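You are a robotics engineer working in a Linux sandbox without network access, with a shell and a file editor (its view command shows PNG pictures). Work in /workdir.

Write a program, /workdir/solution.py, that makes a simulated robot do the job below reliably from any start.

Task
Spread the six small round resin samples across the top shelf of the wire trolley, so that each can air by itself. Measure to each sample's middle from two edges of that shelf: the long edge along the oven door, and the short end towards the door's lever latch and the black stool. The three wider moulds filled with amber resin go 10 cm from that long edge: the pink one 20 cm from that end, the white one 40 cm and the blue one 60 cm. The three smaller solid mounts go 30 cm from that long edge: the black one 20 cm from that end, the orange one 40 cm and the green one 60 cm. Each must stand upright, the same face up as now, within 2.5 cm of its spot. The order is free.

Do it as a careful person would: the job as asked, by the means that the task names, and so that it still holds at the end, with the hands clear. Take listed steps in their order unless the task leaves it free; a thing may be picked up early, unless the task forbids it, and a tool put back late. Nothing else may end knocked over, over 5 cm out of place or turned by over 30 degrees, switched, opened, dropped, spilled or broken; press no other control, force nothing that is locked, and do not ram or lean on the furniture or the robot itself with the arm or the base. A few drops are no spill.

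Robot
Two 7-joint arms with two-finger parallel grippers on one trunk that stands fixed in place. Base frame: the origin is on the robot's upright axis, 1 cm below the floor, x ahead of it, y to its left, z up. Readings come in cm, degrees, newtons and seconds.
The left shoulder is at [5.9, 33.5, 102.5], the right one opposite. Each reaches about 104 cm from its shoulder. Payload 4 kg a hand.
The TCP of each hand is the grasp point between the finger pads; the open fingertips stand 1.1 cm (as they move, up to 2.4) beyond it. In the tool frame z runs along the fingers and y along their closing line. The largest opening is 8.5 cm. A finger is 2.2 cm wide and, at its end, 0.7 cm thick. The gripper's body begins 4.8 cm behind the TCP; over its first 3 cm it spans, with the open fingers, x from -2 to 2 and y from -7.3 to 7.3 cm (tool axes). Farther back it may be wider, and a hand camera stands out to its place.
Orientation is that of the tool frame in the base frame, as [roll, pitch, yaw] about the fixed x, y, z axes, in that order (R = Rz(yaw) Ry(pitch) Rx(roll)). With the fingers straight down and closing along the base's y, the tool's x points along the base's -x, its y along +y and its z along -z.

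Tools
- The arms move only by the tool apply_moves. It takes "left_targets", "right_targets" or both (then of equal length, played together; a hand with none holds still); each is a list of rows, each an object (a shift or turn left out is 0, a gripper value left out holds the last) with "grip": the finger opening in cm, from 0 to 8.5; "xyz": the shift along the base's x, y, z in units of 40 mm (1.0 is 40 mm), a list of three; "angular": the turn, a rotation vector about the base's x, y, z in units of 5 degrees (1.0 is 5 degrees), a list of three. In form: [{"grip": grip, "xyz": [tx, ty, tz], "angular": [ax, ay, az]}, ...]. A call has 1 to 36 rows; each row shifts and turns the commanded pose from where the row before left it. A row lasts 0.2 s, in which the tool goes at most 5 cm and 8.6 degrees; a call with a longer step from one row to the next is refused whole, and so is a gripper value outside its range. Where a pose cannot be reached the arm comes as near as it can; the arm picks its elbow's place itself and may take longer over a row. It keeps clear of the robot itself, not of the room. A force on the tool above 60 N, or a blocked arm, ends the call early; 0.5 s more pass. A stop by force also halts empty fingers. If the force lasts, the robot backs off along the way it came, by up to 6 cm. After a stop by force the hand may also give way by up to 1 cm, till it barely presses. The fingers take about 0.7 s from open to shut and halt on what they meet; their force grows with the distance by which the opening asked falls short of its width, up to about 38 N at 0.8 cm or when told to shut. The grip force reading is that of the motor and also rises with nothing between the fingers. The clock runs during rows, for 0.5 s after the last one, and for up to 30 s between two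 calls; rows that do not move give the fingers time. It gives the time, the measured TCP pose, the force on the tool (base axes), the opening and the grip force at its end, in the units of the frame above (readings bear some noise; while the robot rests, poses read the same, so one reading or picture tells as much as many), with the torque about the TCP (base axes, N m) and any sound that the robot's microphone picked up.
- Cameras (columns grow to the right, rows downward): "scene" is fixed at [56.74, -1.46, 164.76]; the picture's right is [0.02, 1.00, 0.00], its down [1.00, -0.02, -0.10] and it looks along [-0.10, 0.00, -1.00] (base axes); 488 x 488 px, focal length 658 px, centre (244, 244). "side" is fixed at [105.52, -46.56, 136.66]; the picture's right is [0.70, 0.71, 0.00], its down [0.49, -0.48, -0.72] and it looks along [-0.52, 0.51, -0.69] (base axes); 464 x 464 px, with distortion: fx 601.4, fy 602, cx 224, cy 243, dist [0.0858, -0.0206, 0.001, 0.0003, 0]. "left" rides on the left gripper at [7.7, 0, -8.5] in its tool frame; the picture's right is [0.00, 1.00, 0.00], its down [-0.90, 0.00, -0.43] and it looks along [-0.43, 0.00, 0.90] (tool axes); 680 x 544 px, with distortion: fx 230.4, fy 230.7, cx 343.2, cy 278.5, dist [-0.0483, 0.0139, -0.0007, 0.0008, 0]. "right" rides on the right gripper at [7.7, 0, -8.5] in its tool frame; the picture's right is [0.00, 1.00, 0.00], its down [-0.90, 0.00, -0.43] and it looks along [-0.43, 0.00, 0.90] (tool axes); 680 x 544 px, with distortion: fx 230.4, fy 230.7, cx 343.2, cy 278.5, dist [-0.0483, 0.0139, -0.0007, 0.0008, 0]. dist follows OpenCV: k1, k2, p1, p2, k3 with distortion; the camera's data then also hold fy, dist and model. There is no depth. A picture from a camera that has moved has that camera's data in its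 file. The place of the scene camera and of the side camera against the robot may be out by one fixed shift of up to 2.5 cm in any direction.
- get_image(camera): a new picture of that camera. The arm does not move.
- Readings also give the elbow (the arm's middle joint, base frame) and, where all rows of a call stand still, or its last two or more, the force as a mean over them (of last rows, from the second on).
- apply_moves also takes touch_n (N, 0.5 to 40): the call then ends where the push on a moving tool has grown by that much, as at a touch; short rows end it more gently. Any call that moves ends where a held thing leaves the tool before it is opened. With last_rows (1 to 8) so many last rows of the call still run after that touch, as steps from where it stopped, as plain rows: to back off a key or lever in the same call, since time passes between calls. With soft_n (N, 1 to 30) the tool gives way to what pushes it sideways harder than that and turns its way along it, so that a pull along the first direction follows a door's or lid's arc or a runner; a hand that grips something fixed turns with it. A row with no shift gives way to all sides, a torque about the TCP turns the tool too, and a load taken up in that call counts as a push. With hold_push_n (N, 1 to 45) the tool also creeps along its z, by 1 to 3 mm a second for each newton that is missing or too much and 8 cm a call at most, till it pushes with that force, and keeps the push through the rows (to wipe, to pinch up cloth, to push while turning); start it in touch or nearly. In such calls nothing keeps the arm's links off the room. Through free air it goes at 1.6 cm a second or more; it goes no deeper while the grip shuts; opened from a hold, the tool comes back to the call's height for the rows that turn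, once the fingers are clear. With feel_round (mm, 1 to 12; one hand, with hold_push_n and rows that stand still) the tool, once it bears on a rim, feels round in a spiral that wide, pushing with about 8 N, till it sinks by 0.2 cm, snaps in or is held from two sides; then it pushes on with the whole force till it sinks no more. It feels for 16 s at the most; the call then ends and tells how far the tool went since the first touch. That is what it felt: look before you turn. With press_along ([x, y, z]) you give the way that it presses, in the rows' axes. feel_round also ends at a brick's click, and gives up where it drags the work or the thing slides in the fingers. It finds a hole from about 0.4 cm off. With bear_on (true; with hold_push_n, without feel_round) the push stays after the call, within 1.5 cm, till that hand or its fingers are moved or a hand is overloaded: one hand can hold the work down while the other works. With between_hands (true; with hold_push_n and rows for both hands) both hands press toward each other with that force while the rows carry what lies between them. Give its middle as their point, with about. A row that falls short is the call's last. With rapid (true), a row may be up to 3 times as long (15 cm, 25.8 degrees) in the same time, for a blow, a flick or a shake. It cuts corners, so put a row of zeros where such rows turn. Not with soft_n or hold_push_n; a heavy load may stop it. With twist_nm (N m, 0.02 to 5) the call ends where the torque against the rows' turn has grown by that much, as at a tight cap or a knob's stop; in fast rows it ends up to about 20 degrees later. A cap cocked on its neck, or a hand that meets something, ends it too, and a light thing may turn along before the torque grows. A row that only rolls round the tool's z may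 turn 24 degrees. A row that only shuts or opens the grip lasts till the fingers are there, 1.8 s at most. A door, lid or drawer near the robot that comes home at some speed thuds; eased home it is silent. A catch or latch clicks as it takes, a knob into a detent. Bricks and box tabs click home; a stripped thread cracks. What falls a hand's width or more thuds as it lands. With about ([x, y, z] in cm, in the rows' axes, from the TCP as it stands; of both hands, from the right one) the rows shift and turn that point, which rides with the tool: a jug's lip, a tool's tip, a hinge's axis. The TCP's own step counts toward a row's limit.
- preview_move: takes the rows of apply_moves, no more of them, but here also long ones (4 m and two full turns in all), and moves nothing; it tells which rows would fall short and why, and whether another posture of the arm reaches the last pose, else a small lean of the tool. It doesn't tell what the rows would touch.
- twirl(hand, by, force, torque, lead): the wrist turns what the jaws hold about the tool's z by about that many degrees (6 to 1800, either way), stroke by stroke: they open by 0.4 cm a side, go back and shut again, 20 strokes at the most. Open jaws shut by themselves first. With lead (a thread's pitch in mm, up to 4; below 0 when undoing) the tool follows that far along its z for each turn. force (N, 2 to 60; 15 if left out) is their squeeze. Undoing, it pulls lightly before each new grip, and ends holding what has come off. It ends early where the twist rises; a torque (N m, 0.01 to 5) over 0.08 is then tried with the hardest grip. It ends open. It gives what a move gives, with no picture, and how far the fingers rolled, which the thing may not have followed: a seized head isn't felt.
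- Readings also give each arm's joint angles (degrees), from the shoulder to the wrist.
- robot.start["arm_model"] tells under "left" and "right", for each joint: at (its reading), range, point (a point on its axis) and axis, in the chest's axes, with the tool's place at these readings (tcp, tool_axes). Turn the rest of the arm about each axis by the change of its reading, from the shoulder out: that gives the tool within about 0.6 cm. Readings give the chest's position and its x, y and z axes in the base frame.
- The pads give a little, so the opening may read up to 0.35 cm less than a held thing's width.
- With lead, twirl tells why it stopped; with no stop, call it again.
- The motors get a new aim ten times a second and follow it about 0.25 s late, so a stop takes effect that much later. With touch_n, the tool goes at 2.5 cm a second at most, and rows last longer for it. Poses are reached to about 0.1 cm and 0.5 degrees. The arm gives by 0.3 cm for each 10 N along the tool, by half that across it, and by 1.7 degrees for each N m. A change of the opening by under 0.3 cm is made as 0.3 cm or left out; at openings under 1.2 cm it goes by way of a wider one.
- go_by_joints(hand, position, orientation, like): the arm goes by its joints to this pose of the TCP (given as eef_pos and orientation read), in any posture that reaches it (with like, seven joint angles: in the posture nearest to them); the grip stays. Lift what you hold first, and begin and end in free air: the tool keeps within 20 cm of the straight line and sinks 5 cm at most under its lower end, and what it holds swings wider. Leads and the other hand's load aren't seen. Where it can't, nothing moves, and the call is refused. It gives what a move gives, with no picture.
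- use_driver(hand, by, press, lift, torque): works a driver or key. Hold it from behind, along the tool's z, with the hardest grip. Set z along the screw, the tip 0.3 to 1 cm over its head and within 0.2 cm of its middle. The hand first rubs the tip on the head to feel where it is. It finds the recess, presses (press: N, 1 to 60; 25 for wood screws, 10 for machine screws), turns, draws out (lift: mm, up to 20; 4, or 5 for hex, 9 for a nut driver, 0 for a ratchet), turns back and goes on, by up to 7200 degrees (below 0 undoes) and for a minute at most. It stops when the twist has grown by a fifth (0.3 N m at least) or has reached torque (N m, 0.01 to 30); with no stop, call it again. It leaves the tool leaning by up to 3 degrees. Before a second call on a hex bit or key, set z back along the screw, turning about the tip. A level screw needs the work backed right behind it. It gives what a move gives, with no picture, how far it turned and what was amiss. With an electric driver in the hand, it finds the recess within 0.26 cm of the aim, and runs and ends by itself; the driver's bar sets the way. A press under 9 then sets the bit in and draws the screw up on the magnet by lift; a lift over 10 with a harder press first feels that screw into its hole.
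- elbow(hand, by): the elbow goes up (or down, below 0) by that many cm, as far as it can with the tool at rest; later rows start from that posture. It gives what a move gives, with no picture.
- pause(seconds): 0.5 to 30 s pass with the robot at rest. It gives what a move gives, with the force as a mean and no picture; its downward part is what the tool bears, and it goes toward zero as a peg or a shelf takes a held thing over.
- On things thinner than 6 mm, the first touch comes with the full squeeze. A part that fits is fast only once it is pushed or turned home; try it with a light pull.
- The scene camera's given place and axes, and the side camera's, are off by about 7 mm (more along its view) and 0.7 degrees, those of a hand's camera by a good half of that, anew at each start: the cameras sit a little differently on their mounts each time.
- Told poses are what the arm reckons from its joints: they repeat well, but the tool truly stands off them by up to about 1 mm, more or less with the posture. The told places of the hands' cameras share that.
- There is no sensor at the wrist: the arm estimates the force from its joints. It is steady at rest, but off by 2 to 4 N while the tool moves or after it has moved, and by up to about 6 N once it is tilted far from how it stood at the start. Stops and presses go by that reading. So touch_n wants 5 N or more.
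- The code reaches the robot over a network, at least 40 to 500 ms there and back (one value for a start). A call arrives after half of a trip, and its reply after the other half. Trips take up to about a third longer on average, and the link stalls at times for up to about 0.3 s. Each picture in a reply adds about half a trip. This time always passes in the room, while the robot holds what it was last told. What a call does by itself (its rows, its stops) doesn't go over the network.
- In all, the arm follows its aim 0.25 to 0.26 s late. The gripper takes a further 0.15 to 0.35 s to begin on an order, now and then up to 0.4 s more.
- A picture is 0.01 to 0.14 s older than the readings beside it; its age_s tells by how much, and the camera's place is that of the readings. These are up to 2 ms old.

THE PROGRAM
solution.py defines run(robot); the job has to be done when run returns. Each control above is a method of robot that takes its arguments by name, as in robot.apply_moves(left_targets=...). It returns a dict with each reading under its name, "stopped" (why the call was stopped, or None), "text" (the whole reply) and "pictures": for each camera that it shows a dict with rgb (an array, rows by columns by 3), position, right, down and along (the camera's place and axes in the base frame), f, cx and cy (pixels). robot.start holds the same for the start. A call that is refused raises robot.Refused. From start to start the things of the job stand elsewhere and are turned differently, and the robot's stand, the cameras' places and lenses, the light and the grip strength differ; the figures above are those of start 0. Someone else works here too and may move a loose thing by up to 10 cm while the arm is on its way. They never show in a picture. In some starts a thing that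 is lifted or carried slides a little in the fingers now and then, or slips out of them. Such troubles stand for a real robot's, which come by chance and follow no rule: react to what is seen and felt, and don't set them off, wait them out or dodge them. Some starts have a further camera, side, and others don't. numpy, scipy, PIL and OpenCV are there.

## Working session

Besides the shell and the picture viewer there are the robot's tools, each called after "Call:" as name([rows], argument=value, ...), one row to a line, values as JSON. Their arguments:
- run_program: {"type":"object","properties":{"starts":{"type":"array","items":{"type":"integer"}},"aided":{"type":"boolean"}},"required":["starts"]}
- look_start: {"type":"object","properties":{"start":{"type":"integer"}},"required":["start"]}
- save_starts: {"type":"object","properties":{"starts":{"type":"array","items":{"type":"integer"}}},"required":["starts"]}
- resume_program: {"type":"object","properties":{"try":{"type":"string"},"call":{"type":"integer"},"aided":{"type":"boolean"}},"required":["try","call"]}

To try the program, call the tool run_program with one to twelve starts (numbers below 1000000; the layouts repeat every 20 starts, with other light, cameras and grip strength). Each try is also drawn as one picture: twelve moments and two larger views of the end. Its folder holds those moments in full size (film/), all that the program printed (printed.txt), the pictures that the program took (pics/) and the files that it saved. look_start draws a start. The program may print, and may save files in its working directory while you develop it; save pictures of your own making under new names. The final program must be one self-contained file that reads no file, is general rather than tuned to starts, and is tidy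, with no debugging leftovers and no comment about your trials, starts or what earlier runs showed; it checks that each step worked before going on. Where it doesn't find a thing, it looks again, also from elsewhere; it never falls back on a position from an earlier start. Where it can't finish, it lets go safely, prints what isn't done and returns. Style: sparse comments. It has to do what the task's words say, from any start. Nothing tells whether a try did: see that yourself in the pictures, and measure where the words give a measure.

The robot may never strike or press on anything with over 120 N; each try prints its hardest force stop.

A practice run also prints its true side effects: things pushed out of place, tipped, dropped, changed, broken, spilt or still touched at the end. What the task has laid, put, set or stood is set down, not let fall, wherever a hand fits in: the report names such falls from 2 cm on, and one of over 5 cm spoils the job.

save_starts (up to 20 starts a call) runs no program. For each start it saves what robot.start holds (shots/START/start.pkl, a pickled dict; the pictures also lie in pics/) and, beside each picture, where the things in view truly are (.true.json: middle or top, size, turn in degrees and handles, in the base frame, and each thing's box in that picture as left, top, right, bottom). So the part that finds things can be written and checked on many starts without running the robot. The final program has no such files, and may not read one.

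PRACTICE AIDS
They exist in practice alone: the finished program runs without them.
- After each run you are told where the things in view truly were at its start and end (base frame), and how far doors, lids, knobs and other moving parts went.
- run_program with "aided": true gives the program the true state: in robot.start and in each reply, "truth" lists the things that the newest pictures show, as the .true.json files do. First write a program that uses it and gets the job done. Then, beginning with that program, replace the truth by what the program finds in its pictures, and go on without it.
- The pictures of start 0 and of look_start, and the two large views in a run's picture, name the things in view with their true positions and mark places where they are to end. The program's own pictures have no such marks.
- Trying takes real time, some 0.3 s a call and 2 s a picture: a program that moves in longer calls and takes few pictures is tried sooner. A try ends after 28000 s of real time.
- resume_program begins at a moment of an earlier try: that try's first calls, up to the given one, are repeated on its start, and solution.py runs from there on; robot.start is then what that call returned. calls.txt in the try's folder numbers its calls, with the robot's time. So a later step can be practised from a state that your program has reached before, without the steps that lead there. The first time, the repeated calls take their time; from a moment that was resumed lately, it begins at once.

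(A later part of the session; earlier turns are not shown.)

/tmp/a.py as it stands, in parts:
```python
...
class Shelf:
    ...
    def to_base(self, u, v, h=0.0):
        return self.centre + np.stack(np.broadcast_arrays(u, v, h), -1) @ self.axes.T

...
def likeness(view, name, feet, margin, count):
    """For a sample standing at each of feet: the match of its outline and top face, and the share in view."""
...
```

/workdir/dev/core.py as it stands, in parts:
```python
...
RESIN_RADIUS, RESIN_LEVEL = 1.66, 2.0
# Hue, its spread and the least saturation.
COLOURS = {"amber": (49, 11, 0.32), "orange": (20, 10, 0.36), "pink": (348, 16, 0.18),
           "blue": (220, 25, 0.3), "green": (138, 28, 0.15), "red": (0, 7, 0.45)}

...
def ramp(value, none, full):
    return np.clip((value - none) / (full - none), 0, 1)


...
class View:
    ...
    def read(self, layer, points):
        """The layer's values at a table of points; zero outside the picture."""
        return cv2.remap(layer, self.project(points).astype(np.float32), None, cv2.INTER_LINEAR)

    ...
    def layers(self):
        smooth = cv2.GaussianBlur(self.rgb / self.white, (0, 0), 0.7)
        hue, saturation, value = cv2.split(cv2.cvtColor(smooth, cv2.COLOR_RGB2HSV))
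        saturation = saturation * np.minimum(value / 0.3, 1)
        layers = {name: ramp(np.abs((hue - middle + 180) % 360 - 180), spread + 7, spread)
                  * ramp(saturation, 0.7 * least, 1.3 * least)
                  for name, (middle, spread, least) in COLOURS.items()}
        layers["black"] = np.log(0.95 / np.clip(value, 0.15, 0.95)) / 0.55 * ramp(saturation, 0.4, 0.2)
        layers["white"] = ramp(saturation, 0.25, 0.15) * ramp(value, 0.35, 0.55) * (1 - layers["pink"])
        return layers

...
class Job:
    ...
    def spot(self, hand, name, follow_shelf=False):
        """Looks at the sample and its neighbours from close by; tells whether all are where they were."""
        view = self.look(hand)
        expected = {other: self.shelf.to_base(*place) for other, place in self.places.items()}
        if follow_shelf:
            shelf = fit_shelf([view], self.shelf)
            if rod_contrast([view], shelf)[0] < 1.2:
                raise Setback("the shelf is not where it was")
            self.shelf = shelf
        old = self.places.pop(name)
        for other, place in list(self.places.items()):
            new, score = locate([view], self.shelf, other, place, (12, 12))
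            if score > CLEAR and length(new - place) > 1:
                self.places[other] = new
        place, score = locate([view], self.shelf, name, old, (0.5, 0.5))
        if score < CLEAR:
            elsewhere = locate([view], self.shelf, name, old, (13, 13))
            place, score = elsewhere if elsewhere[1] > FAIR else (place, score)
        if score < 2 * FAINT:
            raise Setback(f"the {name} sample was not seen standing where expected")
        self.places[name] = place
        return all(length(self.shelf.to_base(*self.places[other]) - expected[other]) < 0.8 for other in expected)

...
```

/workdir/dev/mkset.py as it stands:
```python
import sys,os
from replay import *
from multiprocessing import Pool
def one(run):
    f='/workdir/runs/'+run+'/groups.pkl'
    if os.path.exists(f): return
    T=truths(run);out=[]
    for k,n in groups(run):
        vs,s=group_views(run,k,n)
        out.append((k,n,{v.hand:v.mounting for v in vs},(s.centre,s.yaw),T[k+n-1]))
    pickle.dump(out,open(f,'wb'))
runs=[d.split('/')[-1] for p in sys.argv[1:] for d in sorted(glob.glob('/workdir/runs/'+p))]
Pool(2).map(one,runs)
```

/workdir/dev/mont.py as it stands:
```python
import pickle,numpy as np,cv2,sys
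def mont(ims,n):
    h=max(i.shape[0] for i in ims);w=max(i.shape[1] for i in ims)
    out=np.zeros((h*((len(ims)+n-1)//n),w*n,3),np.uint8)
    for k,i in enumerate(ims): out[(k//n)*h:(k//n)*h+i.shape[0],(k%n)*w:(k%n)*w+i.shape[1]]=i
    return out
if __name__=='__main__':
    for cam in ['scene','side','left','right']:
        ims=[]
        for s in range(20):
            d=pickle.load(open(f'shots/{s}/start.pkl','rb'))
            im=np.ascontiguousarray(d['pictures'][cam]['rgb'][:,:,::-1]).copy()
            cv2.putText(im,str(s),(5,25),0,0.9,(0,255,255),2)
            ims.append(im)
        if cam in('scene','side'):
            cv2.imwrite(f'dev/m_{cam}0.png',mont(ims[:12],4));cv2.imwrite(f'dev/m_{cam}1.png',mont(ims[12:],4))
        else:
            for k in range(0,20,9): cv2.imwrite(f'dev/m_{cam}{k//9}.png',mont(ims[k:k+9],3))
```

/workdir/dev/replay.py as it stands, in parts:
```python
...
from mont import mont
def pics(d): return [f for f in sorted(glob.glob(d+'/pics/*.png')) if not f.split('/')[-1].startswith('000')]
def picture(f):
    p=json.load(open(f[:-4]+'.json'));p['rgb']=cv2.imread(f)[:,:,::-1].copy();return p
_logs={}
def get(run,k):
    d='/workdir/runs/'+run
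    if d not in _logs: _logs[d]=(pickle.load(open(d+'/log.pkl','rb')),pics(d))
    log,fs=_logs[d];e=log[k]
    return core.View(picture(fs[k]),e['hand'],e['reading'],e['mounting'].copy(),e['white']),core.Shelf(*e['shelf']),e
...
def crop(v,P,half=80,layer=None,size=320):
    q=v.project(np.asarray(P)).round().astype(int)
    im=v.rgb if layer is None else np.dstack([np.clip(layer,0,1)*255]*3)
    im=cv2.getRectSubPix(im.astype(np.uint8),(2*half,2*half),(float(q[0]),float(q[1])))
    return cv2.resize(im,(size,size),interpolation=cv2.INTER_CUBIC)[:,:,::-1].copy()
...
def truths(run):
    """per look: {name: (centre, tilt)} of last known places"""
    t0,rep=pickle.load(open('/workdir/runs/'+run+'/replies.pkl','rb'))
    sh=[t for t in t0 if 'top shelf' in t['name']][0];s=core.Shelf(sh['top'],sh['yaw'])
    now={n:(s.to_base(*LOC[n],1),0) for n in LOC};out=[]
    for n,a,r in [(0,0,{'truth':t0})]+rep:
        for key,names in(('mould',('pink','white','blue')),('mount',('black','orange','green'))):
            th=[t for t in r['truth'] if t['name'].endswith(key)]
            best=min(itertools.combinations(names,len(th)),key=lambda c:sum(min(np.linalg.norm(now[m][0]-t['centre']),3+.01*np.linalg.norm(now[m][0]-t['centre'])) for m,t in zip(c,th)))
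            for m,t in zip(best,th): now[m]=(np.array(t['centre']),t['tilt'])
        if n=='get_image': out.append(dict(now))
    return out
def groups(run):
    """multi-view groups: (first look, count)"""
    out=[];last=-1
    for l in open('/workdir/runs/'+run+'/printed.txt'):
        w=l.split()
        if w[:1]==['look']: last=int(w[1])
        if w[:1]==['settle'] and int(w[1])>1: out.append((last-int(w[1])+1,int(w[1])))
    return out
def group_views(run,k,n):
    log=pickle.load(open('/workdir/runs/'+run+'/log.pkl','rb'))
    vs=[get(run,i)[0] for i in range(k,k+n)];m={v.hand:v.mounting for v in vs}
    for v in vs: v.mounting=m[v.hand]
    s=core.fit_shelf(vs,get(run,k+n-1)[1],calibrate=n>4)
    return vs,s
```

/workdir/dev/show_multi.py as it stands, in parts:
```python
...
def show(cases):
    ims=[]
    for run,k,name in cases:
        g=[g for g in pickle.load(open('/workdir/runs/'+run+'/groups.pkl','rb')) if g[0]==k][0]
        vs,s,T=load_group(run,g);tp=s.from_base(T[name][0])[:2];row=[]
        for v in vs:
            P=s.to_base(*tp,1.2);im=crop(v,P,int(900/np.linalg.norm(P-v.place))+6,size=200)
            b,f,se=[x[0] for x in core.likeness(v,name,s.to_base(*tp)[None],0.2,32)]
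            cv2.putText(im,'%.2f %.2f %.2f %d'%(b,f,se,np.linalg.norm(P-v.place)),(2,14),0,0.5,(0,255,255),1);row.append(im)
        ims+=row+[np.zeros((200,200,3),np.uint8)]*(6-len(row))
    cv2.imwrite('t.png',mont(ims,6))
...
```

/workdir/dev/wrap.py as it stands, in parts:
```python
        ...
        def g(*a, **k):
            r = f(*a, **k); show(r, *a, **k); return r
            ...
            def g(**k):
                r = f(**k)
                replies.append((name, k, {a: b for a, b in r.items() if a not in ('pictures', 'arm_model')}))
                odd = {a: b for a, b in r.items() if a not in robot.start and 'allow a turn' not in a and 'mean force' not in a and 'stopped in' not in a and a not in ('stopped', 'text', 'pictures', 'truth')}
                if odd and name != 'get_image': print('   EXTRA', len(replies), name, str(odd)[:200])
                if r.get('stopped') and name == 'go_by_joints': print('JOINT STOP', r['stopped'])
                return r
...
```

```bash
cd /workdir/dev && python check.py '010_*'; for d in ../runs/009_start19 ../runs/010_*; do grep -v "other" $d/printed.txt | grep -B5 "Looking again" | cut -c1-160 | sed "s|^|${d##*/}|"; done
```

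```text
010_start61 t=574 calls=250 Fmax 5 OK pin 0.1/0 whi 0.3/0 blu 0.1/0 bla 0.6/0 ora 0.8/0 gre 1.1/0 trolley 0.0
       105 slide mould [-0.2  0.1 -1.5] tilt 0 gap 4.0
       SCRAMBLE {'white': [16.3, 8.7], 'blue': [11.6, 20.0], 'orange': [-7.8, -5.8], 'black': [-8.9, 2.4], 'green': [-3.6, -6.5], 'pink': [-4.4, 3.8]}
       Looking again: the orange sample was not seen standing where expected.
       SCRAMBLED
010_start67 t=541 calls=230 Fmax 5 OK pin 0.1/0 whi 0.2/0 blu 0.2/0 bla 0.8/0 ora 0.8/0 gre 0.9/0 trolley 0.0
       SCRAMBLE {'blue': [-7.7, -17.5], 'green': [-6.5, -22.1], 'orange': [-10.9, -21.0], 'white': [-13.9, 18.1], 'black': [7.1, 5.5], 'pink': [1.8, -21.0]}
       SCRAMBLED
010_start71 t=517 calls=243 Fmax 5 OK pin 0.1/0 whi 0.2/0 blu 0.2/0 bla 0.6/0 ora 0.8/0 gre 0.9/0 trolley 0.1
       57 slide mount [ 0.  -0.  -0.3] tilt 0 gap 3.13
       85 slide mould [ 1.9 -0.3 -1.4] tilt 1 gap 3.77
       SCRAMBLE {'green': [-9.2, 1.1], 'white': [-7.3, 19.0], 'pink': [15.7, -23.9], 'blue': [-7.4, 5.5], 'black': [-12.5, -10.0], 'orange': [-10.9, 10.5]}
       SCRAMBLED
010_start72 t=530 calls=244 Fmax 5 OK pin 0.2/0 whi 0.3/0 blu 0.2/0 bla 0.8/0 ora 0.8/0 gre 0.8/0 trolley 0.0
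       SCRAMBLE {'white': [-2.7, 13.4], 'pink': [-6.7, 16.7], 'black': [-10.1, -25.5], 'orange': [-1.7, 8.7], 'blue': [-9.3, 1.2], 'green': [-2.8, 25.4]}
       SCRAMBLED
       Looking again: the green sample was not seen standing where expected.
010_start74 t=428 calls=227 Fmax 5 OK pin 0.2/0 whi 0.2/0 blu 0.2/0 bla 0.9/0 ora 0.7/0 gre 0.7/0 trolley 0.0
       SCRAMBLE {'orange': [-10.9, -5.8], 'white': [-16.2, 19.3], 'green': [-10.7, -10.0], 'pink': [7.9, 20.6], 'blue': [13.4, 13.0], 'black': [-2.0, 17.2]}
       The way to the blue sample has changed; aiming again.
       SCRAMBLED
010_start76 t=446 calls=231 Fmax 5 OK pin 0.3/0 whi 0.0/0 blu 0.4/0 bla 0.7/0 ora 0.8/0 gre 0.9/0 trolley 0.0
       SCRAMBLE {'pink': [17.4, -13.1], 'white': [-2.0, 11.6], 'orange': [-10.2, 19.9], 'green': [5.0, -19.0], 'blue': [12.2, 28.3], 'black': [-1.2, 2.9]}
       SCRAMBLED
010_start78 t=527 calls=266 Fmax 4 OK pin 0.2/0 whi 0.2/0 blu 0.2/0 bla 0.9/0 ora 0.8/0 gre 0.9/0 trolley 0.0
       60 STOP stopped in row 5 (right hand): the held thing left the tool; the commanded pose is now the measured one
       60 slide mount [-3.1  3.8 -1.3] tilt 0 gap 2.48
       SCRAMBLE {'pink': [10.1, -17.4], 'orange': [13.7, -20.4], 'green': [-8.9, 14.6], 'white': [14.5, 8.7], 'black': [-16.8, -15.5], 'blue': [7.3, -0.1]}
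       The way to the blue sample has changed; aiming again.
       The orange sample was not carried all the way; looking for it again.
       SCRAMBLED
       Looking again: not found or out of reach: green.
010_start82 t=588 calls=292 Fmax 4 OK pin 0.3/0 whi 0.5/0 blu 0.2/0 bla 0.9/0 ora 0.9/0 gre 1.2/0 trolley 0.1
       115 STOP stopped in row 7 (right hand): the held thing left the tool; the commanded pose is now the measured one
       115 slide mould [ 0.1 -0.1 -3. ] tilt 0 gap 3.2
       218 slide mould [-0.1  0.5 -1.3] tilt 0 gap 3.78
       263 slide mould [-1.4 -0.2 -1.3] tilt 1 gap 3.78
       SCRAMBLE {'pink': [1.4, -19.1], 'orange': [-2.2, -22.1], 'blue': [6.4, -17.4], 'black': [-4.4, -12.2], 'green': [2.8, -5.1], 'white': [14.7, -3.7]}
       The pink sample was not carried all the way; looking for it again.
       SCRAMBLED
009_start19   locate green 1 [  0.04 -11.98] 1.00
009_start19   glide right t 121.3 [  0.07 -11.91   4.54] err 0.08 F [1.8, 1.8, 2.7] gap 8.53 0.0 j [0, 74, -40, 80, 57, 48, 122] ez 114.8 
009_start19   look 19 right
009_start19   locate green 1 [ -0.36 -12.38] 0.00
009_start19   locate green 1 [ 1.72 -6.52] 0.14
009_start19Looking again: the green sample was not seen standing where expected.
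010_start61   locate orange 1 [ 0.01 -2.99] 1.00
010_start61   glide right t 76.0 [-0.33 -3.16  4.73] err 0.11 F [-0.2, -2.4, -1.0] gap 8.53 0.1 j [30, 81, -40, 54, 56, 52, 131] ez 109.5 
010_start61   look 7 right
010_start61   locate orange 1 [-0.39 -3.39] 0.00
010_start61   locate orange 1 [-2.42  2.37] 0.25
010_start61Looking again: the orange sample was not seen standing where expected.
010_start72   glide left t 380.6 [-9.65 21.6   2.76] err 0.30 F [2.9, 1.4, 1.2] gap 3.13 22.6 j [10, 60, 7, 133, 29, -14, 56] ez 123.81 STOP stopped in row 13 (left hand):
010_start72   glide left t 384.0 [-9.68 21.6   9.02] err 0.03 F [1.7, 1.1, -0.4] gap 5.12 0.1 j [6, 48, 2, 135, 31, -3, 55] ez 130.79 
010_start72   look 51 left
010_start72   locate green 1 [-9.73 21.52] 0.02
010_start72   locate green 1 [-9.71 21.62] 0.02
010_start72Looking again: the green sample was not seen standing where expected.
010_start78   glide right t 430.0 [-9.89  1.57  2.79] err 0.20 F [-0.7, -0.7, 0.2] gap 3.21 20.2 j [24, 73, -27, 80, 59, 33, 115] ez 115.29 STOP stopped in row 27 (right h
010_start78   glide right t 433.1 [-9.92  1.57  9.02] err 0.04 F [-1.5, 0.6, -1.4] gap 5.17 0.0 j [22, 66, -31, 82, 56, 38, 118] ez 119.6 
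010_start78   look 65 right
010_start78   locate orange 1 [-9.71  1.68] 1.00
010_start78PLAN None shelf [63.95  0.3  57.7 ] -7.53 drive 6
010_start78Looking again: not found or out of reach: green.
```

```bash
cd /workdir/dev && grep -n "locate green 6\|settle 6" ../runs/010_start78/printed.txt | cut -c1-100; python - <<'E'
import replay
from replay import *
import re
# scrambled runs hold two extra pictures that no look logged
def pics2(d):
    fs=[f for f in sorted(glob.glob(d+'/pics/*.png')) if not f.split('/')[-1].startswith('000')]
    n=[int(f.split('/')[-1][:3]) for f in fs]
    return [f for f,k in zip(fs,n) if k+1 not in n and k-1 not in n]
replay.pics=pics2
ims=[]
for run,k,pl in [('009_start19',19,(1.7,-6.5)),('010_start61',7,(-2.4,2.4)),('010_start72',51,(-9.7,21.6))]:
    v,s,e=get(run,k);P=s.to_base(*pl,1.0)
    ims+=[cv2.resize((v.rgb*(0.6+0.4*v.free[...,None])).astype(np.uint8)[:,:,::-1],(250,200)),crop(v,P,size=250)]
k,n=[g for g in groups('010_start78') if g[1]==6][1]
vs,s=group_views('010_start78',k,n)
for v in vs:
    P=s.to_base(-8.9,14.6,1.2);im=crop(v,P,int(900/np.linalg.norm(P-v.place))+6,size=250)
    b,f,se=[x[0] for x in core.likeness(v,'green',s.to_base(-8.9,14.6)[None],0.2,32)]
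    cv2.putText(im,'%.2f %.2f %.2f %d'%(b,f,se,np.linalg.norm(P-v.place)),(2,14),0,0.5,(0,255,255),1);ims.append(im)
cv2.imwrite('t.png',mont(ims,6))
E
```

```text
19:   settle 6 [64.09  0.43 57.66] -7.36 [2.6  2.33 2.79] [ 0.1  -0.14  0.   -0.36 -0.28 -0.1 ] [ 0.
25:   locate green 6 [  0.03 -12.  ] 0.94
333:   settle 6 [64.03  0.44 57.7 ] -7.38 [2.58 2.4  3.16] [ 0.11 -0.18 -0.08 -0.41 -0.28 -0.09] [ 0
339:   locate green 6 [-8.97 14.6 ] 0.19
521:   settle 6 [64.08  0.41 57.64] -7.39 [2.73 2.63 3.33] [ 0.1  -0.17  0.01 -0.35 -0.28 -0.08] [ 0
527:   locate green 6 [-8.94 14.54] 0.31
```

View /workdir/dev/t.png

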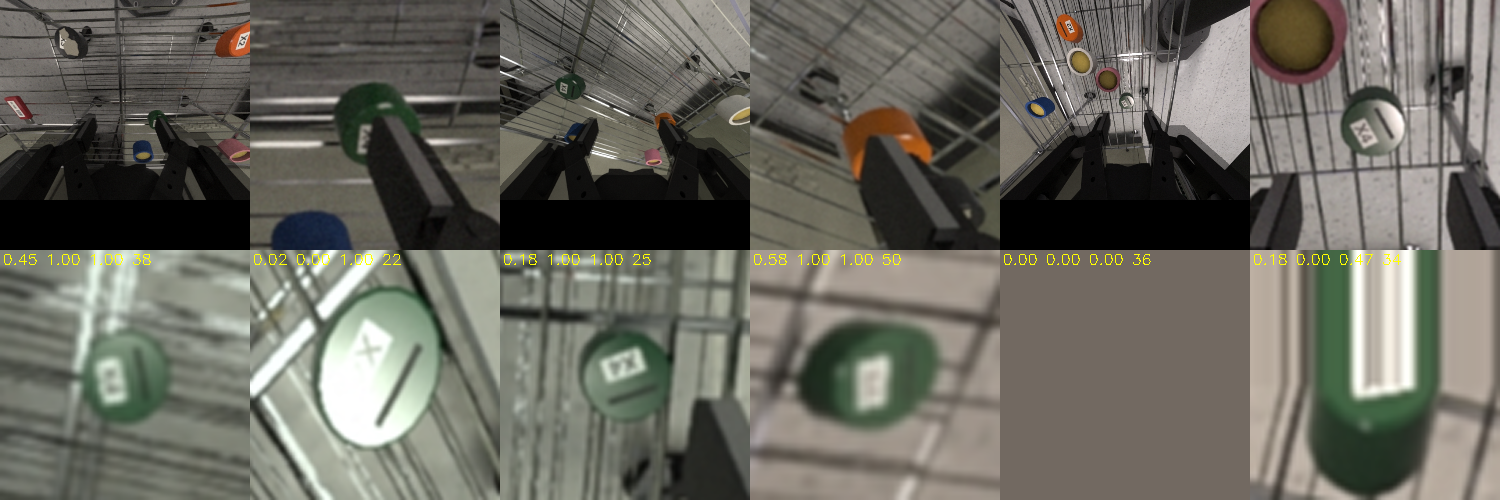

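```bash
cd /workdir/dev && python - <<'E'
s=open('core.py').read()
def rep(a,b):
    global s
    assert s.count(a)==1,(s.count(a),a)
    s=s.replace(a,b)
rep('''# Hue, its spread and the least saturation.
COLOURS = {"amber": (49, 11, 0.32), "orange": (20, 10, 0.36), "pink": (348, 16, 0.18),
           "blue": (220, 25, 0.3), "green": (138, 28, 0.15), "red": (0, 7, 0.45)}''',
'''# Hue, its spread, the least saturation, and the brightness above which the rest counts as glare.
COLOURS = {"amber": (49, 11, 0.32, 1.3), "orange": (20, 10, 0.36, 1.0), "pink": (348, 16, 0.18, 1.3),
           "blue": (220, 25, 0.3, 0.7), "green": (138, 28, 0.15, 0.4), "red": (0, 7, 0.45, 2.0)}''')
rep('''        saturation = saturation * np.minimum(value / 0.3, 1)
''','''        chroma, saturation = saturation * value, saturation * np.minimum(value / 0.3, 1)
''')
rep('''                  * ramp(saturation, 0.7 * least, 1.3 * least)
                  for name, (middle, spread, least) in''','''                  * ramp(chroma / np.clip(value, 0.3, bright), 0.7 * least, 1.3 * least)
                  for name, (middle, spread, least, bright) in''')
open('core.py','w').write(s)
r=open('replay.py').read()
r=r.replace('''def pics(d): return [f for f in sorted(glob.glob(d+'/pics/*.png')) if not f.split('/')[-1].startswith('000')]''','''def pics(d):
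    fs=[f for f in sorted(glob.glob(d+'/pics/*.png')) if not f.split('/')[-1].startswith('000')]
    n=[int(f.split('/')[-1][:3]) for f in fs]
    return [f for f,k in zip(fs,n) if k+1 not in n and k-1 not in n]''')
r=r.replace("for n,a,r in [(0,0,{'truth':t0})]+rep:","rep=[(0,0,{'truth':t0})]+rep\n    for i,(n,a,r) in enumerate(rep):")
r=r.replace("if n=='get_image': out","if n=='get_image' and rep[i-1][0]!=n and (i+1==len(rep) or rep[i+1][0]!=n): out")
open('replay.py','w').write(r)
E
export OMP_NUM_THREADS=1 OPENBLAS_NUM_THREADS=1; python mkset.py '009_*' '010_*'; python ev_single.py '00[789]_*' '010_*'; python ev_multi.py '00[789]_*' '010_*'
```

```text
pink true [0.85 0.95 1.  ] err [0.09 0.24 0.32] false [0.02 0.05 0.13]
      ('007_start2', 24) 0.85 0.07 0.02 [16.9 15.2]
      ('010_start72', 25) 1.00 0.09 0.13 [-2.8 13.6]
      ('007_start5', 31) 0.90 0.06 0.02 [ -0.7 -28.1]
      ('010_start78', 32) 1.00 0.06 0.12 [14.6  8.3]
white true [0.65 0.78 1.  ] err [0.11 0.32 0.49] false [0.   0.04 0.07]
      ('009_start42', 15) 0.65 0.19 0.00 [-9.7  1.1]
      ('008_start22', 22) 0.66 0.44 0.00 [-12.    1.9]
      ('008_start22', 31) 0.68 0.40 0.00 [-11.6   1.5]
      ('008_start42', 56) 0.69 0.49 0.00 [-13.    7.6]
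blue true [0.76 0.94 1.  ] err [0.11 0.24 0.32] false [0.02 0.03 0.04]
      ('008_start27', 28) 0.76 0.19 0.03 [ 20. -12.]
      ('010_start82', 66) 0.81 0.24 0.02 [ 13.6 -18.5]
      ('010_start78', 7) 0.89 0.13 0.03 [ 7.6 -5.3]
      ('008_start27', 27) 0.90 0.08 0.02 [ 17.9 -10.1]
black true [0.05 0.73 0.9 ] err [0.12 0.24 0.41] false [0.28 0.49 0.64]
      ('008_start34', 13) 0.05 0.41 0.23 [-17.  -10.8]
      ('010_start82', 17) 0.69 0.21 0.64 [  7.6 -19.2]
      ('007_start3', 11) 0.87 0.16 0.63 [-0.2 13.9]
      ('007_start9', 13) 0.91 0.27 0.60 [-0.4 13.8]
orange true [0.21 0.98 1.  ] err [0.09 0.22 1.49] false [0.   0.01 0.27]
      ('010_start61', 7) 0.21 1.49 0.10 [10.9 12.6]
      ('010_start78', 64) 0.63 0.29 0.01 [  9.8 -17.6]
      ('010_start67', 50) 0.65 0.12 0.00 [-14.8 -22.4]
      ('010_start78', 63) 0.74 0.08 0.01 [ 10.  -18.5]
green true [0.13 0.84 0.99] err [0.1  0.23 0.32] false [0.   0.01 0.01]
      ('010_start72', 51) 0.13 0.05 0.00 [-14.4  19.5]
      ('009_start19', 19) 0.25 0.12 0.00 [  0.8 -11.2]
      ('008_start42', 17) 0.76 0.18 0.00 [-22.3   8.8]
      ('008_start22', 19) 0.79 0.09 0.00 [-22.3   8.7]
pink true [0.37 0.49 0.8 ] err [0.07 0.34] false [0.04 0.04 0.04]
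      ('010_start82', 80, 4) 0.38 0.05 0.04 [ -0.9 -31.9]
      ('008_start27', 30, 4) 0.37 0.19 0.03 [ -0.8 -31.8]
      ('010_start76', 30, 4) 0.39 0.05 0.04 [ -0.8 -31.9]
      ('008_start42', 83, 4) 0.48 0.08 0.04 [ -0.9 -31.9]
white true [0.29 0.4  0.71] err [0.08 0.23] false [0.04 0.13 0.15]
      ('010_start74', 31, 4) 0.29 0.05 0.09 [13.4 13.3]
      ('008_start34', 14, 6) 0.34 0.23 0.05 [10.3 -8.5]
      ('007_start3', 0, 6) 0.40 0.03 0.04 [10.3 -8.5]
      ('010_start67', 34, 6) 0.38 0.07 0.02 [ -7.2 -17.7]
blue true [0.52 0.64 0.87] err [0.08 0.24] false [0.01 0.02 0.02]
      ('008_start27', 30, 4) 0.52 0.14 0.02 [ 6.3 20.1]
      ('010_start74', 31, 4) 0.54 0.07 0.01 [ 9.4 12.4]
      ('010_start74', 65, 4) 0.61 0.17 0.02 [ 7.  18.7]
      ('010_start76', 30, 4) 0.61 0.09 0.02 [ 9.4 25.4]
black true [0.31 0.47 0.76] err [0.09 0.2 ] false [0.1  0.16 0.21]
      ('010_start71', 38, 6) 0.31 0.10 0.09 [  9.6 -34.8]
      ('008_start34', 14, 6) 0.31 0.13 0.09 [-18.2 -30.6]
      ('008_start27', 30, 4) 0.47 0.17 0.11 [17.6 -9.5]
      ('008_start14', 30, 4) 0.45 0.03 0.09 [ 16.3 -27.6]
orange true [0.57 0.63 0.91] err [0.07 0.15] false [0.04 0.13 0.19]
      ('010_start78', 36, 4) 0.61 0.08 0.13 [ 10.6 -17.6]
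      ('008_start42', 39, 6) 0.57 0.09 0.04 [10.6 11.6]
      ('010_start78', 66, 6) 0.60 0.06 0.06 [  9.9 -18.8]
      ('010_start76', 34, 6) 0.63 0.15 0.08 [ 17.9 -13.1]
green true [0.33 0.58 0.9 ] err [0.08 0.24] false [0.   0.01 0.02]
      ('010_start72', 52, 6) 0.33 0.07 0.00 [-14.4  18.8]
      ('010_start74', 35, 6) 0.51 0.04 0.00 [ 3.6 15.2]
      ('010_start74', 31, 4) 0.54 0.07 0.00 [ 0.8 16. ]
      ('007_start8', 34, 4) 0.58 0.18 0.02 [-18.3 -11.8]
```

```bash
cd /workdir/dev && sed -i 's/"orange": (20, 10, 0.36, 1.0)/"orange": (20, 10, 0.36, 1.2)/; s/if elsewhere\[1\] > FAIR else/if elsewhere[1] > max(FAIR, score + 0.15) else/' core.py && cat core.py wrap.py > ../solution.py
```

```text
(no output)
```

Call:
run_program(starts=[100,101,102,103,104,105,106,107,108,109,110,111], aided=true)

```text
start 100: the program ran to its end; ended at 249 s after 116 calls; force stops 0; side effects: none; picture: runs/011_start100/film.png
truly, at the start (base frame, cm): filled resin mould middle [69.1, 3.6, 60.6], turned 4.0 degrees; wire trolley top shelf top [59.2, -7.9, 59.3], turned 0.0 degrees; filled resin mould middle [49.1, 3.5, 60.6], turned 4.0 degrees; filled resin mould middle [69.2, -16.4, 60.6], turned 4.0 degrees; resin mount middle [59.1, 2.1, 60.2], turned 4.0 degrees; resin mount middle [59.2, -10.9, 60.2], turned 4.0 degrees; resin mount middle [59.2, -19.9, 60.2], turned 4.0 degrees; flash drive middle [59.4, -38.9, 59.8], turned 4.0 degrees
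truly, at the end (base frame, cm): filled resin mould middle [68.9, -26.3, 60.6], turned -20.0 degrees; wire trolley top shelf top [59.2, -7.9, 59.3], turned 0.0 degrees; filled resin mould middle [68.9, -6.3, 60.6], turned -13.0 degrees; filled resin mould middle [68.9, 13.8, 60.6], turned 26.0 degrees; resin mount middle [49.5, -26.4, 60.2], turned -3.0 degrees; resin mount middle [49.7, -6.4, 60.2], turned 12.0 degrees; resin mount middle [49.4, 13.7, 60.2], turned 37.0 degrees; flash drive middle [59.4, -38.9, 59.8], turned 4.0 degrees
truly, parts that move: bake oven door latch turns from 0 (shut) to 90 (open) degrees: 0 at the start, 0 to 0 on the way, 0 at the end; bake oven door turns from 0 (shut) to 100 (open) degrees: 0 at the start, 0 to 0 on the way, 0 at the end

start 101: the program ran to its end; ended at 837 s after 290 calls; force stops 0; side effects: none; picture: runs/011_start101/film.png
truly, at the start (base frame, cm): filled resin mould middle [70.3, 27.1, 59.1], turned -6.0 degrees; wire trolley top shelf top [58.6, 17.4, 57.8], turned -9.0 degrees; filled resin mould middle [50.5, 30.3, 59.1], turned -6.0 degrees; filled resin mould middle [67.1, 7.4, 59.1], turned -6.0 degrees; resin mount middle [60.2, 27.2, 58.7], turned -6.0 degrees; resin mount middle [58.1, 14.4, 58.7], turned -6.0 degrees; resin mount middle [56.6, 5.5, 58.7], turned -6.0 degrees; flash drive middle [53.6, -13.2, 58.3], turned -6.0 degrees
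truly, at the end (base frame, cm): filled resin mould middle [70.3, 27.1, 59.1], turned -6.0 degrees; wire trolley top shelf top [58.6, 17.4, 57.8], turned -9.0 degrees; filled resin mould middle [68.4, 17.4, 59.1], turned -17.0 degrees; filled resin mould middle [67.1, 7.4, 59.1], turned -6.0 degrees; resin mount middle [46.0, 0.7, 58.7], turned -39.0 degrees; resin mount middle [64.3, 11.3, 58.7], turned -4.0 degrees; resin mount middle [52.4, 40.2, 58.7], turned 31.0 degrees
truly, parts that move: bake oven door turns from 0 (shut) to 100 (open) degrees: 0 at the start, 0 to 0 on the way, 0 at the end; bake oven door latch turns from 0 (shut) to 90 (open) degrees: 0 at the start, 0 to 0 on the way, 0 at the end

start 102: the program ran to its end; ended at 275 s after 129 calls; force stops 0; side effects: none; picture: runs/011_start102/film.png
truly, at the start (base frame, cm): filled resin mould middle [83.7, 14.0, 59.0], turned 2.0 degrees; wire trolley top shelf top [73.5, 2.7, 57.7], turned -1.0 degrees; filled resin mould middle [63.7, 14.4, 59.0], turned 2.0 degrees; filled resin mould middle [83.4, -6.0, 59.0], turned 2.0 degrees; resin mount middle [73.7, 12.7, 58.6], turned 2.0 degrees; resin mount middle [73.5, -0.3, 58.6], turned 2.0 degrees; resin mount middle [73.3, -9.3, 58.6], turned 2.0 degrees; flash drive middle [73.0, -28.3, 58.2], turned 2.0 degrees
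truly, at the end (base frame, cm): filled resin mould middle [82.9, -15.9, 59.0], turned -8.0 degrees; wire trolley top shelf top [73.5, 2.7, 57.7], turned -1.0 degrees; filled resin mould middle [83.4, 4.0, 59.0], turned -15.0 degrees; filled resin mould middle [83.6, 24.1, 59.0], turned 11.0 degrees; resin mount middle [63.5, -15.6, 58.6], turned -21.0 degrees; resin mount middle [64.0, 4.5, 58.6], turned -6.0 degrees; resin mount middle [64.3, 24.3, 58.6], turned 25.0 degrees
truly, parts that move: bake oven door turns from 0 (shut) to 100 (open) degrees: 0 at the start, 0 to 0 on the way, 0 at the end; bake oven door latch turns from 0 (shut) to 90 (open) degrees: 0 at the start, 0 to 0 on the way, 0 at the end

start 103: the program ran to its end; ended at 258 s after 124 calls; force stops 0; side effects: none; picture: runs/011_start103/film.png
truly, at the start (base frame, cm): filled resin mould middle [71.8, 9.0, 60.5], turned 0.0 degrees; wire trolley top shelf top [61.0, -1.8, 59.2], turned -4.0 degrees; filled resin mould middle [51.8, 10.3, 60.5], turned 0.0 degrees; filled resin mould middle [70.4, -11.0, 60.5], turned 0.0 degrees; resin mount middle [61.7, 8.1, 60.1], turned 0.0 degrees; resin mount middle [60.8, -4.8, 60.1], turned 0.0 degrees; resin mount middle [60.2, -13.8, 60.1], turned 0.0 degrees; flash drive middle [58.9, -32.8, 59.7], turned 0.0 degrees
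truly, at the end (base frame, cm): filled resin mould middle [69.3, -20.7, 60.5], turned -21.0 degrees; wire trolley top shelf top [61.0, -1.8, 59.2], turned -4.0 degrees; filled resin mould middle [70.9, -0.9, 60.5], turned -18.0 degrees; filled resin mould middle [72.2, 19.1, 60.5], turned 53.0 degrees; resin mount middle [50.0, -19.6, 60.1], turned -20.0 degrees; resin mount middle [51.6, 0.6, 60.1], turned 9.0 degrees; resin mount middle [52.9, 20.5, 60.1], turned 29.0 degrees; flash drive middle [58.9, -32.8, 59.7], turned 0.0 degrees
truly, parts that move: bake oven door latch turns from 0 (shut) to 90 (open) degrees: 0 at the start, 0 to 0 on the way, 0 at the end; bake oven door turns from 0 (shut) to 100 (open) degrees: 0 at the start, 0 to 0 on the way, 0 at the end

start 104: the program ran to its end; ended at 305 s after 137 calls; force stops 0; side effects: none; picture: runs/011_start104/film.png
truly, at the start (base frame, cm): filled resin mould middle [69.2, 26.9, 59.3], turned -2.0 degrees; wire trolley top shelf top [58.1, 16.5, 58.0], turned -6.0 degrees; filled resin mould middle [49.3, 28.9, 59.3], turned -2.0 degrees; filled resin mould middle [67.2, 7.0, 59.3], turned -2.0 degrees; resin mount middle [59.1, 26.4, 58.9], turned -2.0 degrees; resin mount middle [57.8, 13.5, 58.9], turned -2.0 degrees; resin mount middle [56.9, 4.5, 58.9], turned -2.0 degrees; flash drive middle [55.0, -14.4, 58.5], turned -2.0 degrees
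truly, at the end (base frame, cm): filled resin mould middle [65.8, -2.8, 59.3], turned -28.0 degrees; wire trolley top shelf top [58.1, 16.5, 58.0], turned -6.0 degrees; filled resin mould middle [67.9, 17.1, 59.3], turned -11.0 degrees; filled resin mould middle [70.0, 37.0, 59.3], turned 24.0 degrees; resin mount middle [46.6, -1.0, 58.9], turned -46.0 degrees; resin mount middle [48.7, 19.1, 58.9], turned 5.0 degrees; resin mount middle [50.7, 38.9, 58.9], turned 30.0 degrees
truly, parts that move: bake oven door turns from 0 (shut) to 100 (open) degrees: 0 at the start, 0 to 0 on the way, 0 at the end

start 105: the program ran to its end; ended at 224 s after 111 calls; force stops 0; side effects: none; picture: runs/011_start105/film.png
truly, at the start (base frame, cm): filled resin mould middle [72.8, 16.2, 58.9], turned 2.0 degrees; wire trolley top shelf top [62.4, 5.1, 57.6], turned -2.0 degrees; filled resin mould middle [52.8, 16.9, 58.9], turned 2.0 degrees; filled resin mould middle [72.1, -3.8, 58.9], turned 2.0 degrees; resin mount middle [62.8, 15.1, 58.5], turned 2.0 degrees; resin mount middle [62.3, 2.1, 58.5], turned 2.0 degrees; resin mount middle [62.0, -6.9, 58.5], turned 2.0 degrees; flash drive middle [61.4, -25.9, 58.1], turned 2.0 degrees
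truly, at the end (base frame, cm): filled resin mould middle [71.5, -13.6, 58.9], turned -19.0 degrees; wire trolley top shelf top [62.4, 5.1, 57.6], turned -2.0 degrees; filled resin mould middle [72.3, 6.4, 58.9], turned -2.0 degrees; filled resin mould middle [72.7, 26.2, 58.9], turned 25.0 degrees; resin mount middle [52.1, -12.8, 58.5], turned -15.0 degrees; resin mount middle [52.9, 7.0, 58.5], turned 10.0 degrees; resin mount middle [53.3, 26.9, 58.5], turned 29.0 degrees; flash drive middle [61.4, -25.9, 58.1], turned 2.0 degrees
truly, parts that move: bake oven door turns from 0 (shut) to 100 (open) degrees: 0 at the start, 0 to 0 on the way, 0 at the end

start 106: the program ran to its end; ended at 236 s after 117 calls; force stops 0; side effects: none; picture: runs/011_start106/film.png
truly, at the start (base frame, cm): filled resin mould middle [66.7, 17.7, 60.1], turned 4.0 degrees; wire trolley top shelf top [56.9, 6.1, 58.8], turned 1.0 degrees; filled resin mould middle [46.7, 17.4, 60.1], turned 4.0 degrees; filled resin mould middle [67.0, -2.3, 60.1], turned 4.0 degrees; resin mount middle [56.7, 16.1, 59.7], turned 4.0 degrees; resin mount middle [56.9, 3.1, 59.7], turned 4.0 degrees; resin mount middle [57.1, -5.9, 59.7], turned 4.0 degrees; flash drive middle [57.3, -24.9, 59.3], turned 4.0 degrees
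truly, at the end (base frame, cm): filled resin mould middle [67.0, -12.3, 60.1], turned -18.0 degrees; wire trolley top shelf top [56.9, 6.1, 58.8], turned 1.0 degrees; filled resin mould middle [66.4, 7.8, 60.1], turned -12.0 degrees; filled resin mould middle [66.2, 27.7, 60.1], turned 29.0 degrees; resin mount middle [47.5, -12.4, 59.7], turned -14.0 degrees; resin mount middle [47.2, 7.6, 59.7], turned 10.0 degrees; resin mount middle [46.9, 27.5, 59.7], turned 32.0 degrees; flash drive middle [57.3, -24.9, 59.3], turned 4.0 degrees
truly, parts that move: bake oven door latch turns from 0 (shut) to 90 (open) degrees: 0 at the start, 0 to 0 on the way, 0 at the end; bake oven door turns from 0 (shut) to 100 (open) degrees: 0 at the start, 0 to 0 on the way, 0 at the end

start 107: the program ran to its end; ended at 229 s after 110 calls; force stops 0; side effects: none; picture: runs/011_start107/film.png
truly, at the start (base frame, cm): filled resin mould middle [73.2, 6.0, 58.8], turned 6.0 degrees; wire trolley top shelf top [63.7, -5.9, 57.5], turned 2.0 degrees; filled resin mould middle [53.2, 5.2, 58.8], turned 6.0 degrees; filled resin mould middle [74.0, -14.0, 58.8], turned 6.0 degrees; resin mount middle [63.3, 4.1, 58.4], turned 6.0 degrees; resin mount middle [63.8, -8.9, 58.4], turned 6.0 degrees; resin mount middle [64.2, -17.9, 58.4], turned 6.0 degrees; flash drive middle [65.0, -36.8, 58.0], turned 6.0 degrees
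truly, at the end (base frame, cm): filled resin mould middle [74.1, -23.8, 58.8], turned -16.0 degrees; wire trolley top shelf top [63.7, -5.9, 57.5], turned 2.0 degrees; filled resin mould middle [73.4, -3.7, 58.8], turned -10.0 degrees; filled resin mould middle [72.5, 16.2, 58.8], turned 27.0 degrees; resin mount middle [54.8, -24.7, 58.4], turned -13.0 degrees; resin mount middle [54.0, -4.6, 58.4], turned 13.0 degrees; resin mount middle [53.1, 15.3, 58.4], turned 37.0 degrees; flash drive middle [65.0, -36.8, 58.0], turned 6.0 degrees
truly, parts that move: bake oven door latch turns from 0 (shut) to 90 (open) degrees: 0 at the start, 0 to 0 on the way, 0 at the end; bake oven door turns from 0 (shut) to 100 (open) degrees: 0 at the start, 0 to 0 on the way, 0 at the end

start 108: the program ran to its end; ended at 282 s after 111 calls; force stops 0; side effects: none; picture: runs/011_start108/film.png
truly, at the start (base frame, cm): filled resin mould middle [67.6, 23.1, 60.5], turned 0.0 degrees; wire trolley top shelf top [56.8, 12.3, 59.2], turned -4.0 degrees; filled resin mould middle [47.7, 24.5, 60.5], turned 0.0 degrees; filled resin mould middle [66.2, 3.2, 60.5], turned 0.0 degrees; resin mount middle [57.5, 22.3, 60.1], turned 0.0 degrees; resin mount middle [56.6, 9.3, 60.1], turned 0.0 degrees; resin mount middle [56.0, 0.4, 60.1], turned 0.0 degrees; flash drive middle [54.7, -18.6, 59.6], turned 0.0 degrees
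truly, at the end (base frame, cm): filled resin mould middle [65.3, -6.7, 60.5], turned -25.0 degrees; wire trolley top shelf top [56.9, 12.3, 59.2], turned -4.0 degrees; filled resin mould middle [66.8, 13.3, 60.5], turned -6.0 degrees; filled resin mould middle [68.0, 33.1, 60.5], turned 26.0 degrees; resin mount middle [45.9, -5.4, 60.1], turned -33.0 degrees; resin mount middle [47.3, 14.8, 60.1], turned 8.0 degrees; resin mount middle [48.8, 34.4, 60.1], turned 34.0 degrees
truly, parts that move: bake oven door turns from 0 (shut) to 100 (open) degrees: 0 at the start, 0 to 0 on the way, 0 at the end; bake oven door latch turns from 0 (shut) to 90 (open) degrees: 0 at the start, 0 to 0 on the way, 0 at the end

start 109: the program ran to its end; ended at 243 s after 124 calls; force stops 0; side effects: none; picture: runs/011_start109/film.png
truly, at the start (base frame, cm): filled resin mould middle [74.8, 16.7, 59.5], turned -2.0 degrees; wire trolley top shelf top [63.7, 6.2, 58.2], turned -6.0 degrees; filled resin mould middle [54.9, 18.6, 59.5], turned -2.0 degrees; filled resin mould middle [72.8, -3.2, 59.5], turned -2.0 degrees; resin mount middle [64.7, 16.1, 59.1], turned -2.0 degrees; resin mount middle [63.4, 3.2, 59.1], turned -2.0 degrees; resin mount middle [62.6, -5.8, 59.1], turned -2.0 degrees; flash drive middle [60.7, -24.7, 58.7], turned -2.0 degrees
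truly, at the end (base frame, cm): filled resin mould middle [71.5, -13.2, 59.5], turned -22.0 degrees; wire trolley top shelf top [63.7, 6.2, 58.2], turned -6.0 degrees; filled resin mould middle [73.5, 6.9, 59.5], turned -6.0 degrees; filled resin mould middle [75.5, 26.8, 59.5], turned 22.0 degrees; resin mount middle [52.3, -11.2, 59.1], turned -27.0 degrees; resin mount middle [54.5, 8.9, 59.1], turned 7.0 degrees; resin mount middle [56.2, 28.8, 59.1], turned 20.0 degrees; flash drive middle [60.7, -24.7, 58.7], turned -2.0 degrees
truly, parts that move: bake oven door turns from 0 (shut) to 100 (open) degrees: 0 at the start, 0 to 0 on the way, 0 at the end; bake oven door latch turns from 0 (shut) to 90 (open) degrees: 0 at the start, 0 to 0 on the way, 0 at the end

start 110: the program ran to its end; ended at 234 s after 111 calls; force stops 0; side effects: none; picture: runs/011_start110/film.png
truly, at the start (base frame, cm): filled resin mould middle [70.7, 6.1, 60.2], turned -3.0 degrees; wire trolley top shelf top [59.5, -4.2, 58.9], turned -6.0 degrees; filled resin mould middle [50.8, 8.3, 60.2], turned -3.0 degrees; filled resin mould middle [68.6, -13.7, 60.2], turned -3.0 degrees; resin mount middle [60.6, 5.7, 59.8], turned -3.0 degrees; resin mount middle [59.2, -7.2, 59.8], turned -3.0 degrees; resin mount middle [58.2, -16.1, 59.8], turned -3.0 degrees; flash drive middle [56.2, -35.0, 59.4], turned -3.0 degrees
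truly, at the end (base frame, cm): filled resin mould middle [67.0, -23.5, 60.2], turned -25.0 degrees; wire trolley top shelf top [59.5, -4.2, 58.9], turned -6.0 degrees; filled resin mould middle [69.3, -3.7, 60.2], turned -20.0 degrees; filled resin mould middle [71.6, 16.3, 60.2], turned 20.0 degrees; resin mount middle [47.7, -21.3, 59.8], turned -23.0 degrees; resin mount middle [50.2, -1.5, 59.8], turned 7.0 degrees; resin mount middle [52.3, 18.4, 59.8], turned 27.0 degrees; flash drive middle [56.2, -35.0, 59.4], turned -3.0 degrees
truly, parts that move: bake oven door latch turns from 0 (shut) to 90 (open) degrees: 0 at the start, 0 to 0 on the way, 0 at the end; bake oven door turns from 0 (shut) to 100 (open) degrees: 0 at the start, 0 to 0 on the way, 0 at the end

start 111: the program ran to its end; ended at 254 s after 126 calls; force stops 0; side effects: none; picture: runs/011_start111/film.png
truly, at the start (base frame, cm): filled resin mould middle [66.2, 36.1, 60.3], turned 5.0 degrees; wire trolley top shelf top [56.5, 24.3, 59.0], turned 2.0 degrees; filled resin mould middle [46.2, 35.5, 60.3], turned 5.0 degrees; filled resin mould middle [66.8, 16.1, 60.3], turned 5.0 degrees; resin mount middle [56.3, 34.3, 59.9], turned 5.0 degrees; resin mount middle [56.6, 21.3, 59.9], turned 5.0 degrees; resin mount middle [56.9, 12.3, 59.9], turned 5.0 degrees; flash drive middle [57.4, -6.7, 59.5], turned 5.0 degrees
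truly, at the end (base frame, cm): filled resin mould middle [66.7, 6.3, 60.3], turned -30.0 degrees; wire trolley top shelf top [56.6, 24.3, 59.0], turned 2.0 degrees; filled resin mould middle [66.1, 26.2, 60.3], turned -10.0 degrees; filled resin mould middle [65.5, 46.3, 60.3], turned 32.0 degrees; resin mount middle [47.3, 5.6, 59.9], turned -30.0 degrees; resin mount middle [47.0, 25.8, 59.9], turned 12.0 degrees; resin mount middle [46.3, 45.7, 59.9], turned 44.0 degrees
truly, parts that move: bake oven door turns from 0 (shut) to 100 (open) degrees: 0 at the start, 0 to 0 on the way, 0 at the end; bake oven door latch turns from 0 (shut) to 90 (open) degrees: 0 at the start, 0 to 0 on the way, 0 at the end
```

```bash
cd /workdir/dev && python check.py '011_*'
```

```text
011_start100 t=248 calls=116 Fmax 5 OK pin 0.1/0 whi 0.2/0 blu 0.3/0 bla 0.7/0 ora 1.0/0 gre 0.8/0 trolley 0.0
       The way to the black sample has changed; aiming again.
011_start101 t=837 calls=290 Fmax 5 FAIL pin 10.0/0 whi 10.0/0 bla 0.7/0 ora 18.3/0 gre 0.7/0 trolley 0.0
       The way to the orange sample has changed; aiming again.
       Looking again: the orange sample was not seen standing where expected.
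       Looking again: the orange sample was not seen standing where expected.
       Looking again: the orange sample was not seen standing where expected.
       Looking again: the orange sample was not seen standing where expected.
       Looking again: the orange sample was not seen standing where expected.
       Looking again: the orange sample was not seen standing where expected.
       Looking again: the orange sample was not seen standing where expected.
       Looking again: the orange sample was not seen standing where expected.
       Looking again: the orange sample was not seen standing where expected.
       Looking again: the orange sample was not seen standing where expected.
       Looking again: the orange sample was not seen standing where expected.
       Looking again: the orange sample was not seen standing where expected.
       Not done: the pink sample was not seen standing at its spot.
       Not done: the blue sample was not seen standing at its spot.
       Not done: the orange sample was not seen standing at its spot.
011_start102 t=274 calls=129 Fmax 4 OK pin 0.2/0 whi 0.3/0 blu 0.2/0 bla 0.8/0 ora 0.9/0 gre 0.9/0 trolley 0.0
       42 slide mount [ 0.  -0.1 -0.3] tilt 0 gap 3.13
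011_start103 t=257 calls=124 Fmax 4 OK pin 0.2/0 whi 0.3/0 blu 0.2/0 bla 0.7/0 ora 0.9/0 gre 0.9/0 trolley 0.0
       97 STOP stopped in row 20 (left hand): the held thing left the tool; the commanded pose is now the measured one
       97 slide mould [-2.3 -0.4 -1.5] tilt 0 gap 3.2
       The blue sample was not carried all the way; looking for it again.
011_start104 t=305 calls=137 Fmax 4 OK pin 0.1/0 whi 0.2/0 blu 0.3/0 bla 0.8/0 ora 0.8/0 gre 0.8/0 trolley 0.0
       41 STOP stopped in row 17 (left hand): the held thing left the tool; the commanded pose is now the measured one
       82 STOP stopped in row 18 (left hand): the held thing left the tool; the commanded pose is now the measured one
       41 slide mount [ 1.3  2.5 -1.1] tilt 16 gap 2.2
       82 slide mount [ 1.2 -4.  -1.5] tilt 0 gap 2.48
       The black sample was not carried all the way; looking for it again.
       The green sample was not carried all the way; looking for it again.
011_start105 t=224 calls=111 Fmax 7 OK pin 0.2/0 whi 0.3/0 blu 0.0/0 bla 0.8/0 ora 0.9/0 gre 0.6/0 trolley 0.0
011_start106 t=236 calls=117 Fmax 5 OK pin 0.3/0 whi 0.1/0 blu 0.1/0 bla 0.8/0 ora 0.8/0 gre 0.8/0 trolley 0.0
       The way to the orange sample has changed; aiming again.
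011_start107 t=228 calls=110 Fmax 5 OK pin 0.2/0 whi 0.4/0 blu 0.3/0 bla 0.8/0 ora 0.8/0 gre 0.7/0 trolley 0.0
011_start108 t=281 calls=111 Fmax 5 OK pin 0.2/0 whi 0.3/0 blu 0.1/0 bla 0.7/0 ora 0.8/0 gre 0.8/0 trolley 0.1
011_start109 t=242 calls=124 Fmax 6 OK pin 0.1/0 whi 0.2/0 blu 0.3/0 bla 0.8/0 ora 1.1/0 gre 0.8/0 trolley 0.0
       69 STOP stopped in row 19 (left hand): the held thing left the tool; the commanded pose is now the measured one
       69 slide mount [ 0.6 -2.  -1.5] tilt 0 gap 2.44
       The green sample was not carried all the way; looking for it again.
011_start110 t=233 calls=111 Fmax 4 OK pin 0.1/0 whi 0.1/0 blu 0.3/0 bla 0.6/0 ora 0.9/0 gre 0.9/0 trolley 0.0
011_start111 t=253 calls=126 Fmax 7 OK pin 0.2/0 whi 0.1/0 blu 0.2/0 bla 0.6/0 ora 0.9/0 gre 0.8/0 trolley 0.1
       97 slide mould [-1.2 -0.  -1.3] tilt 0 gap 3.76
```

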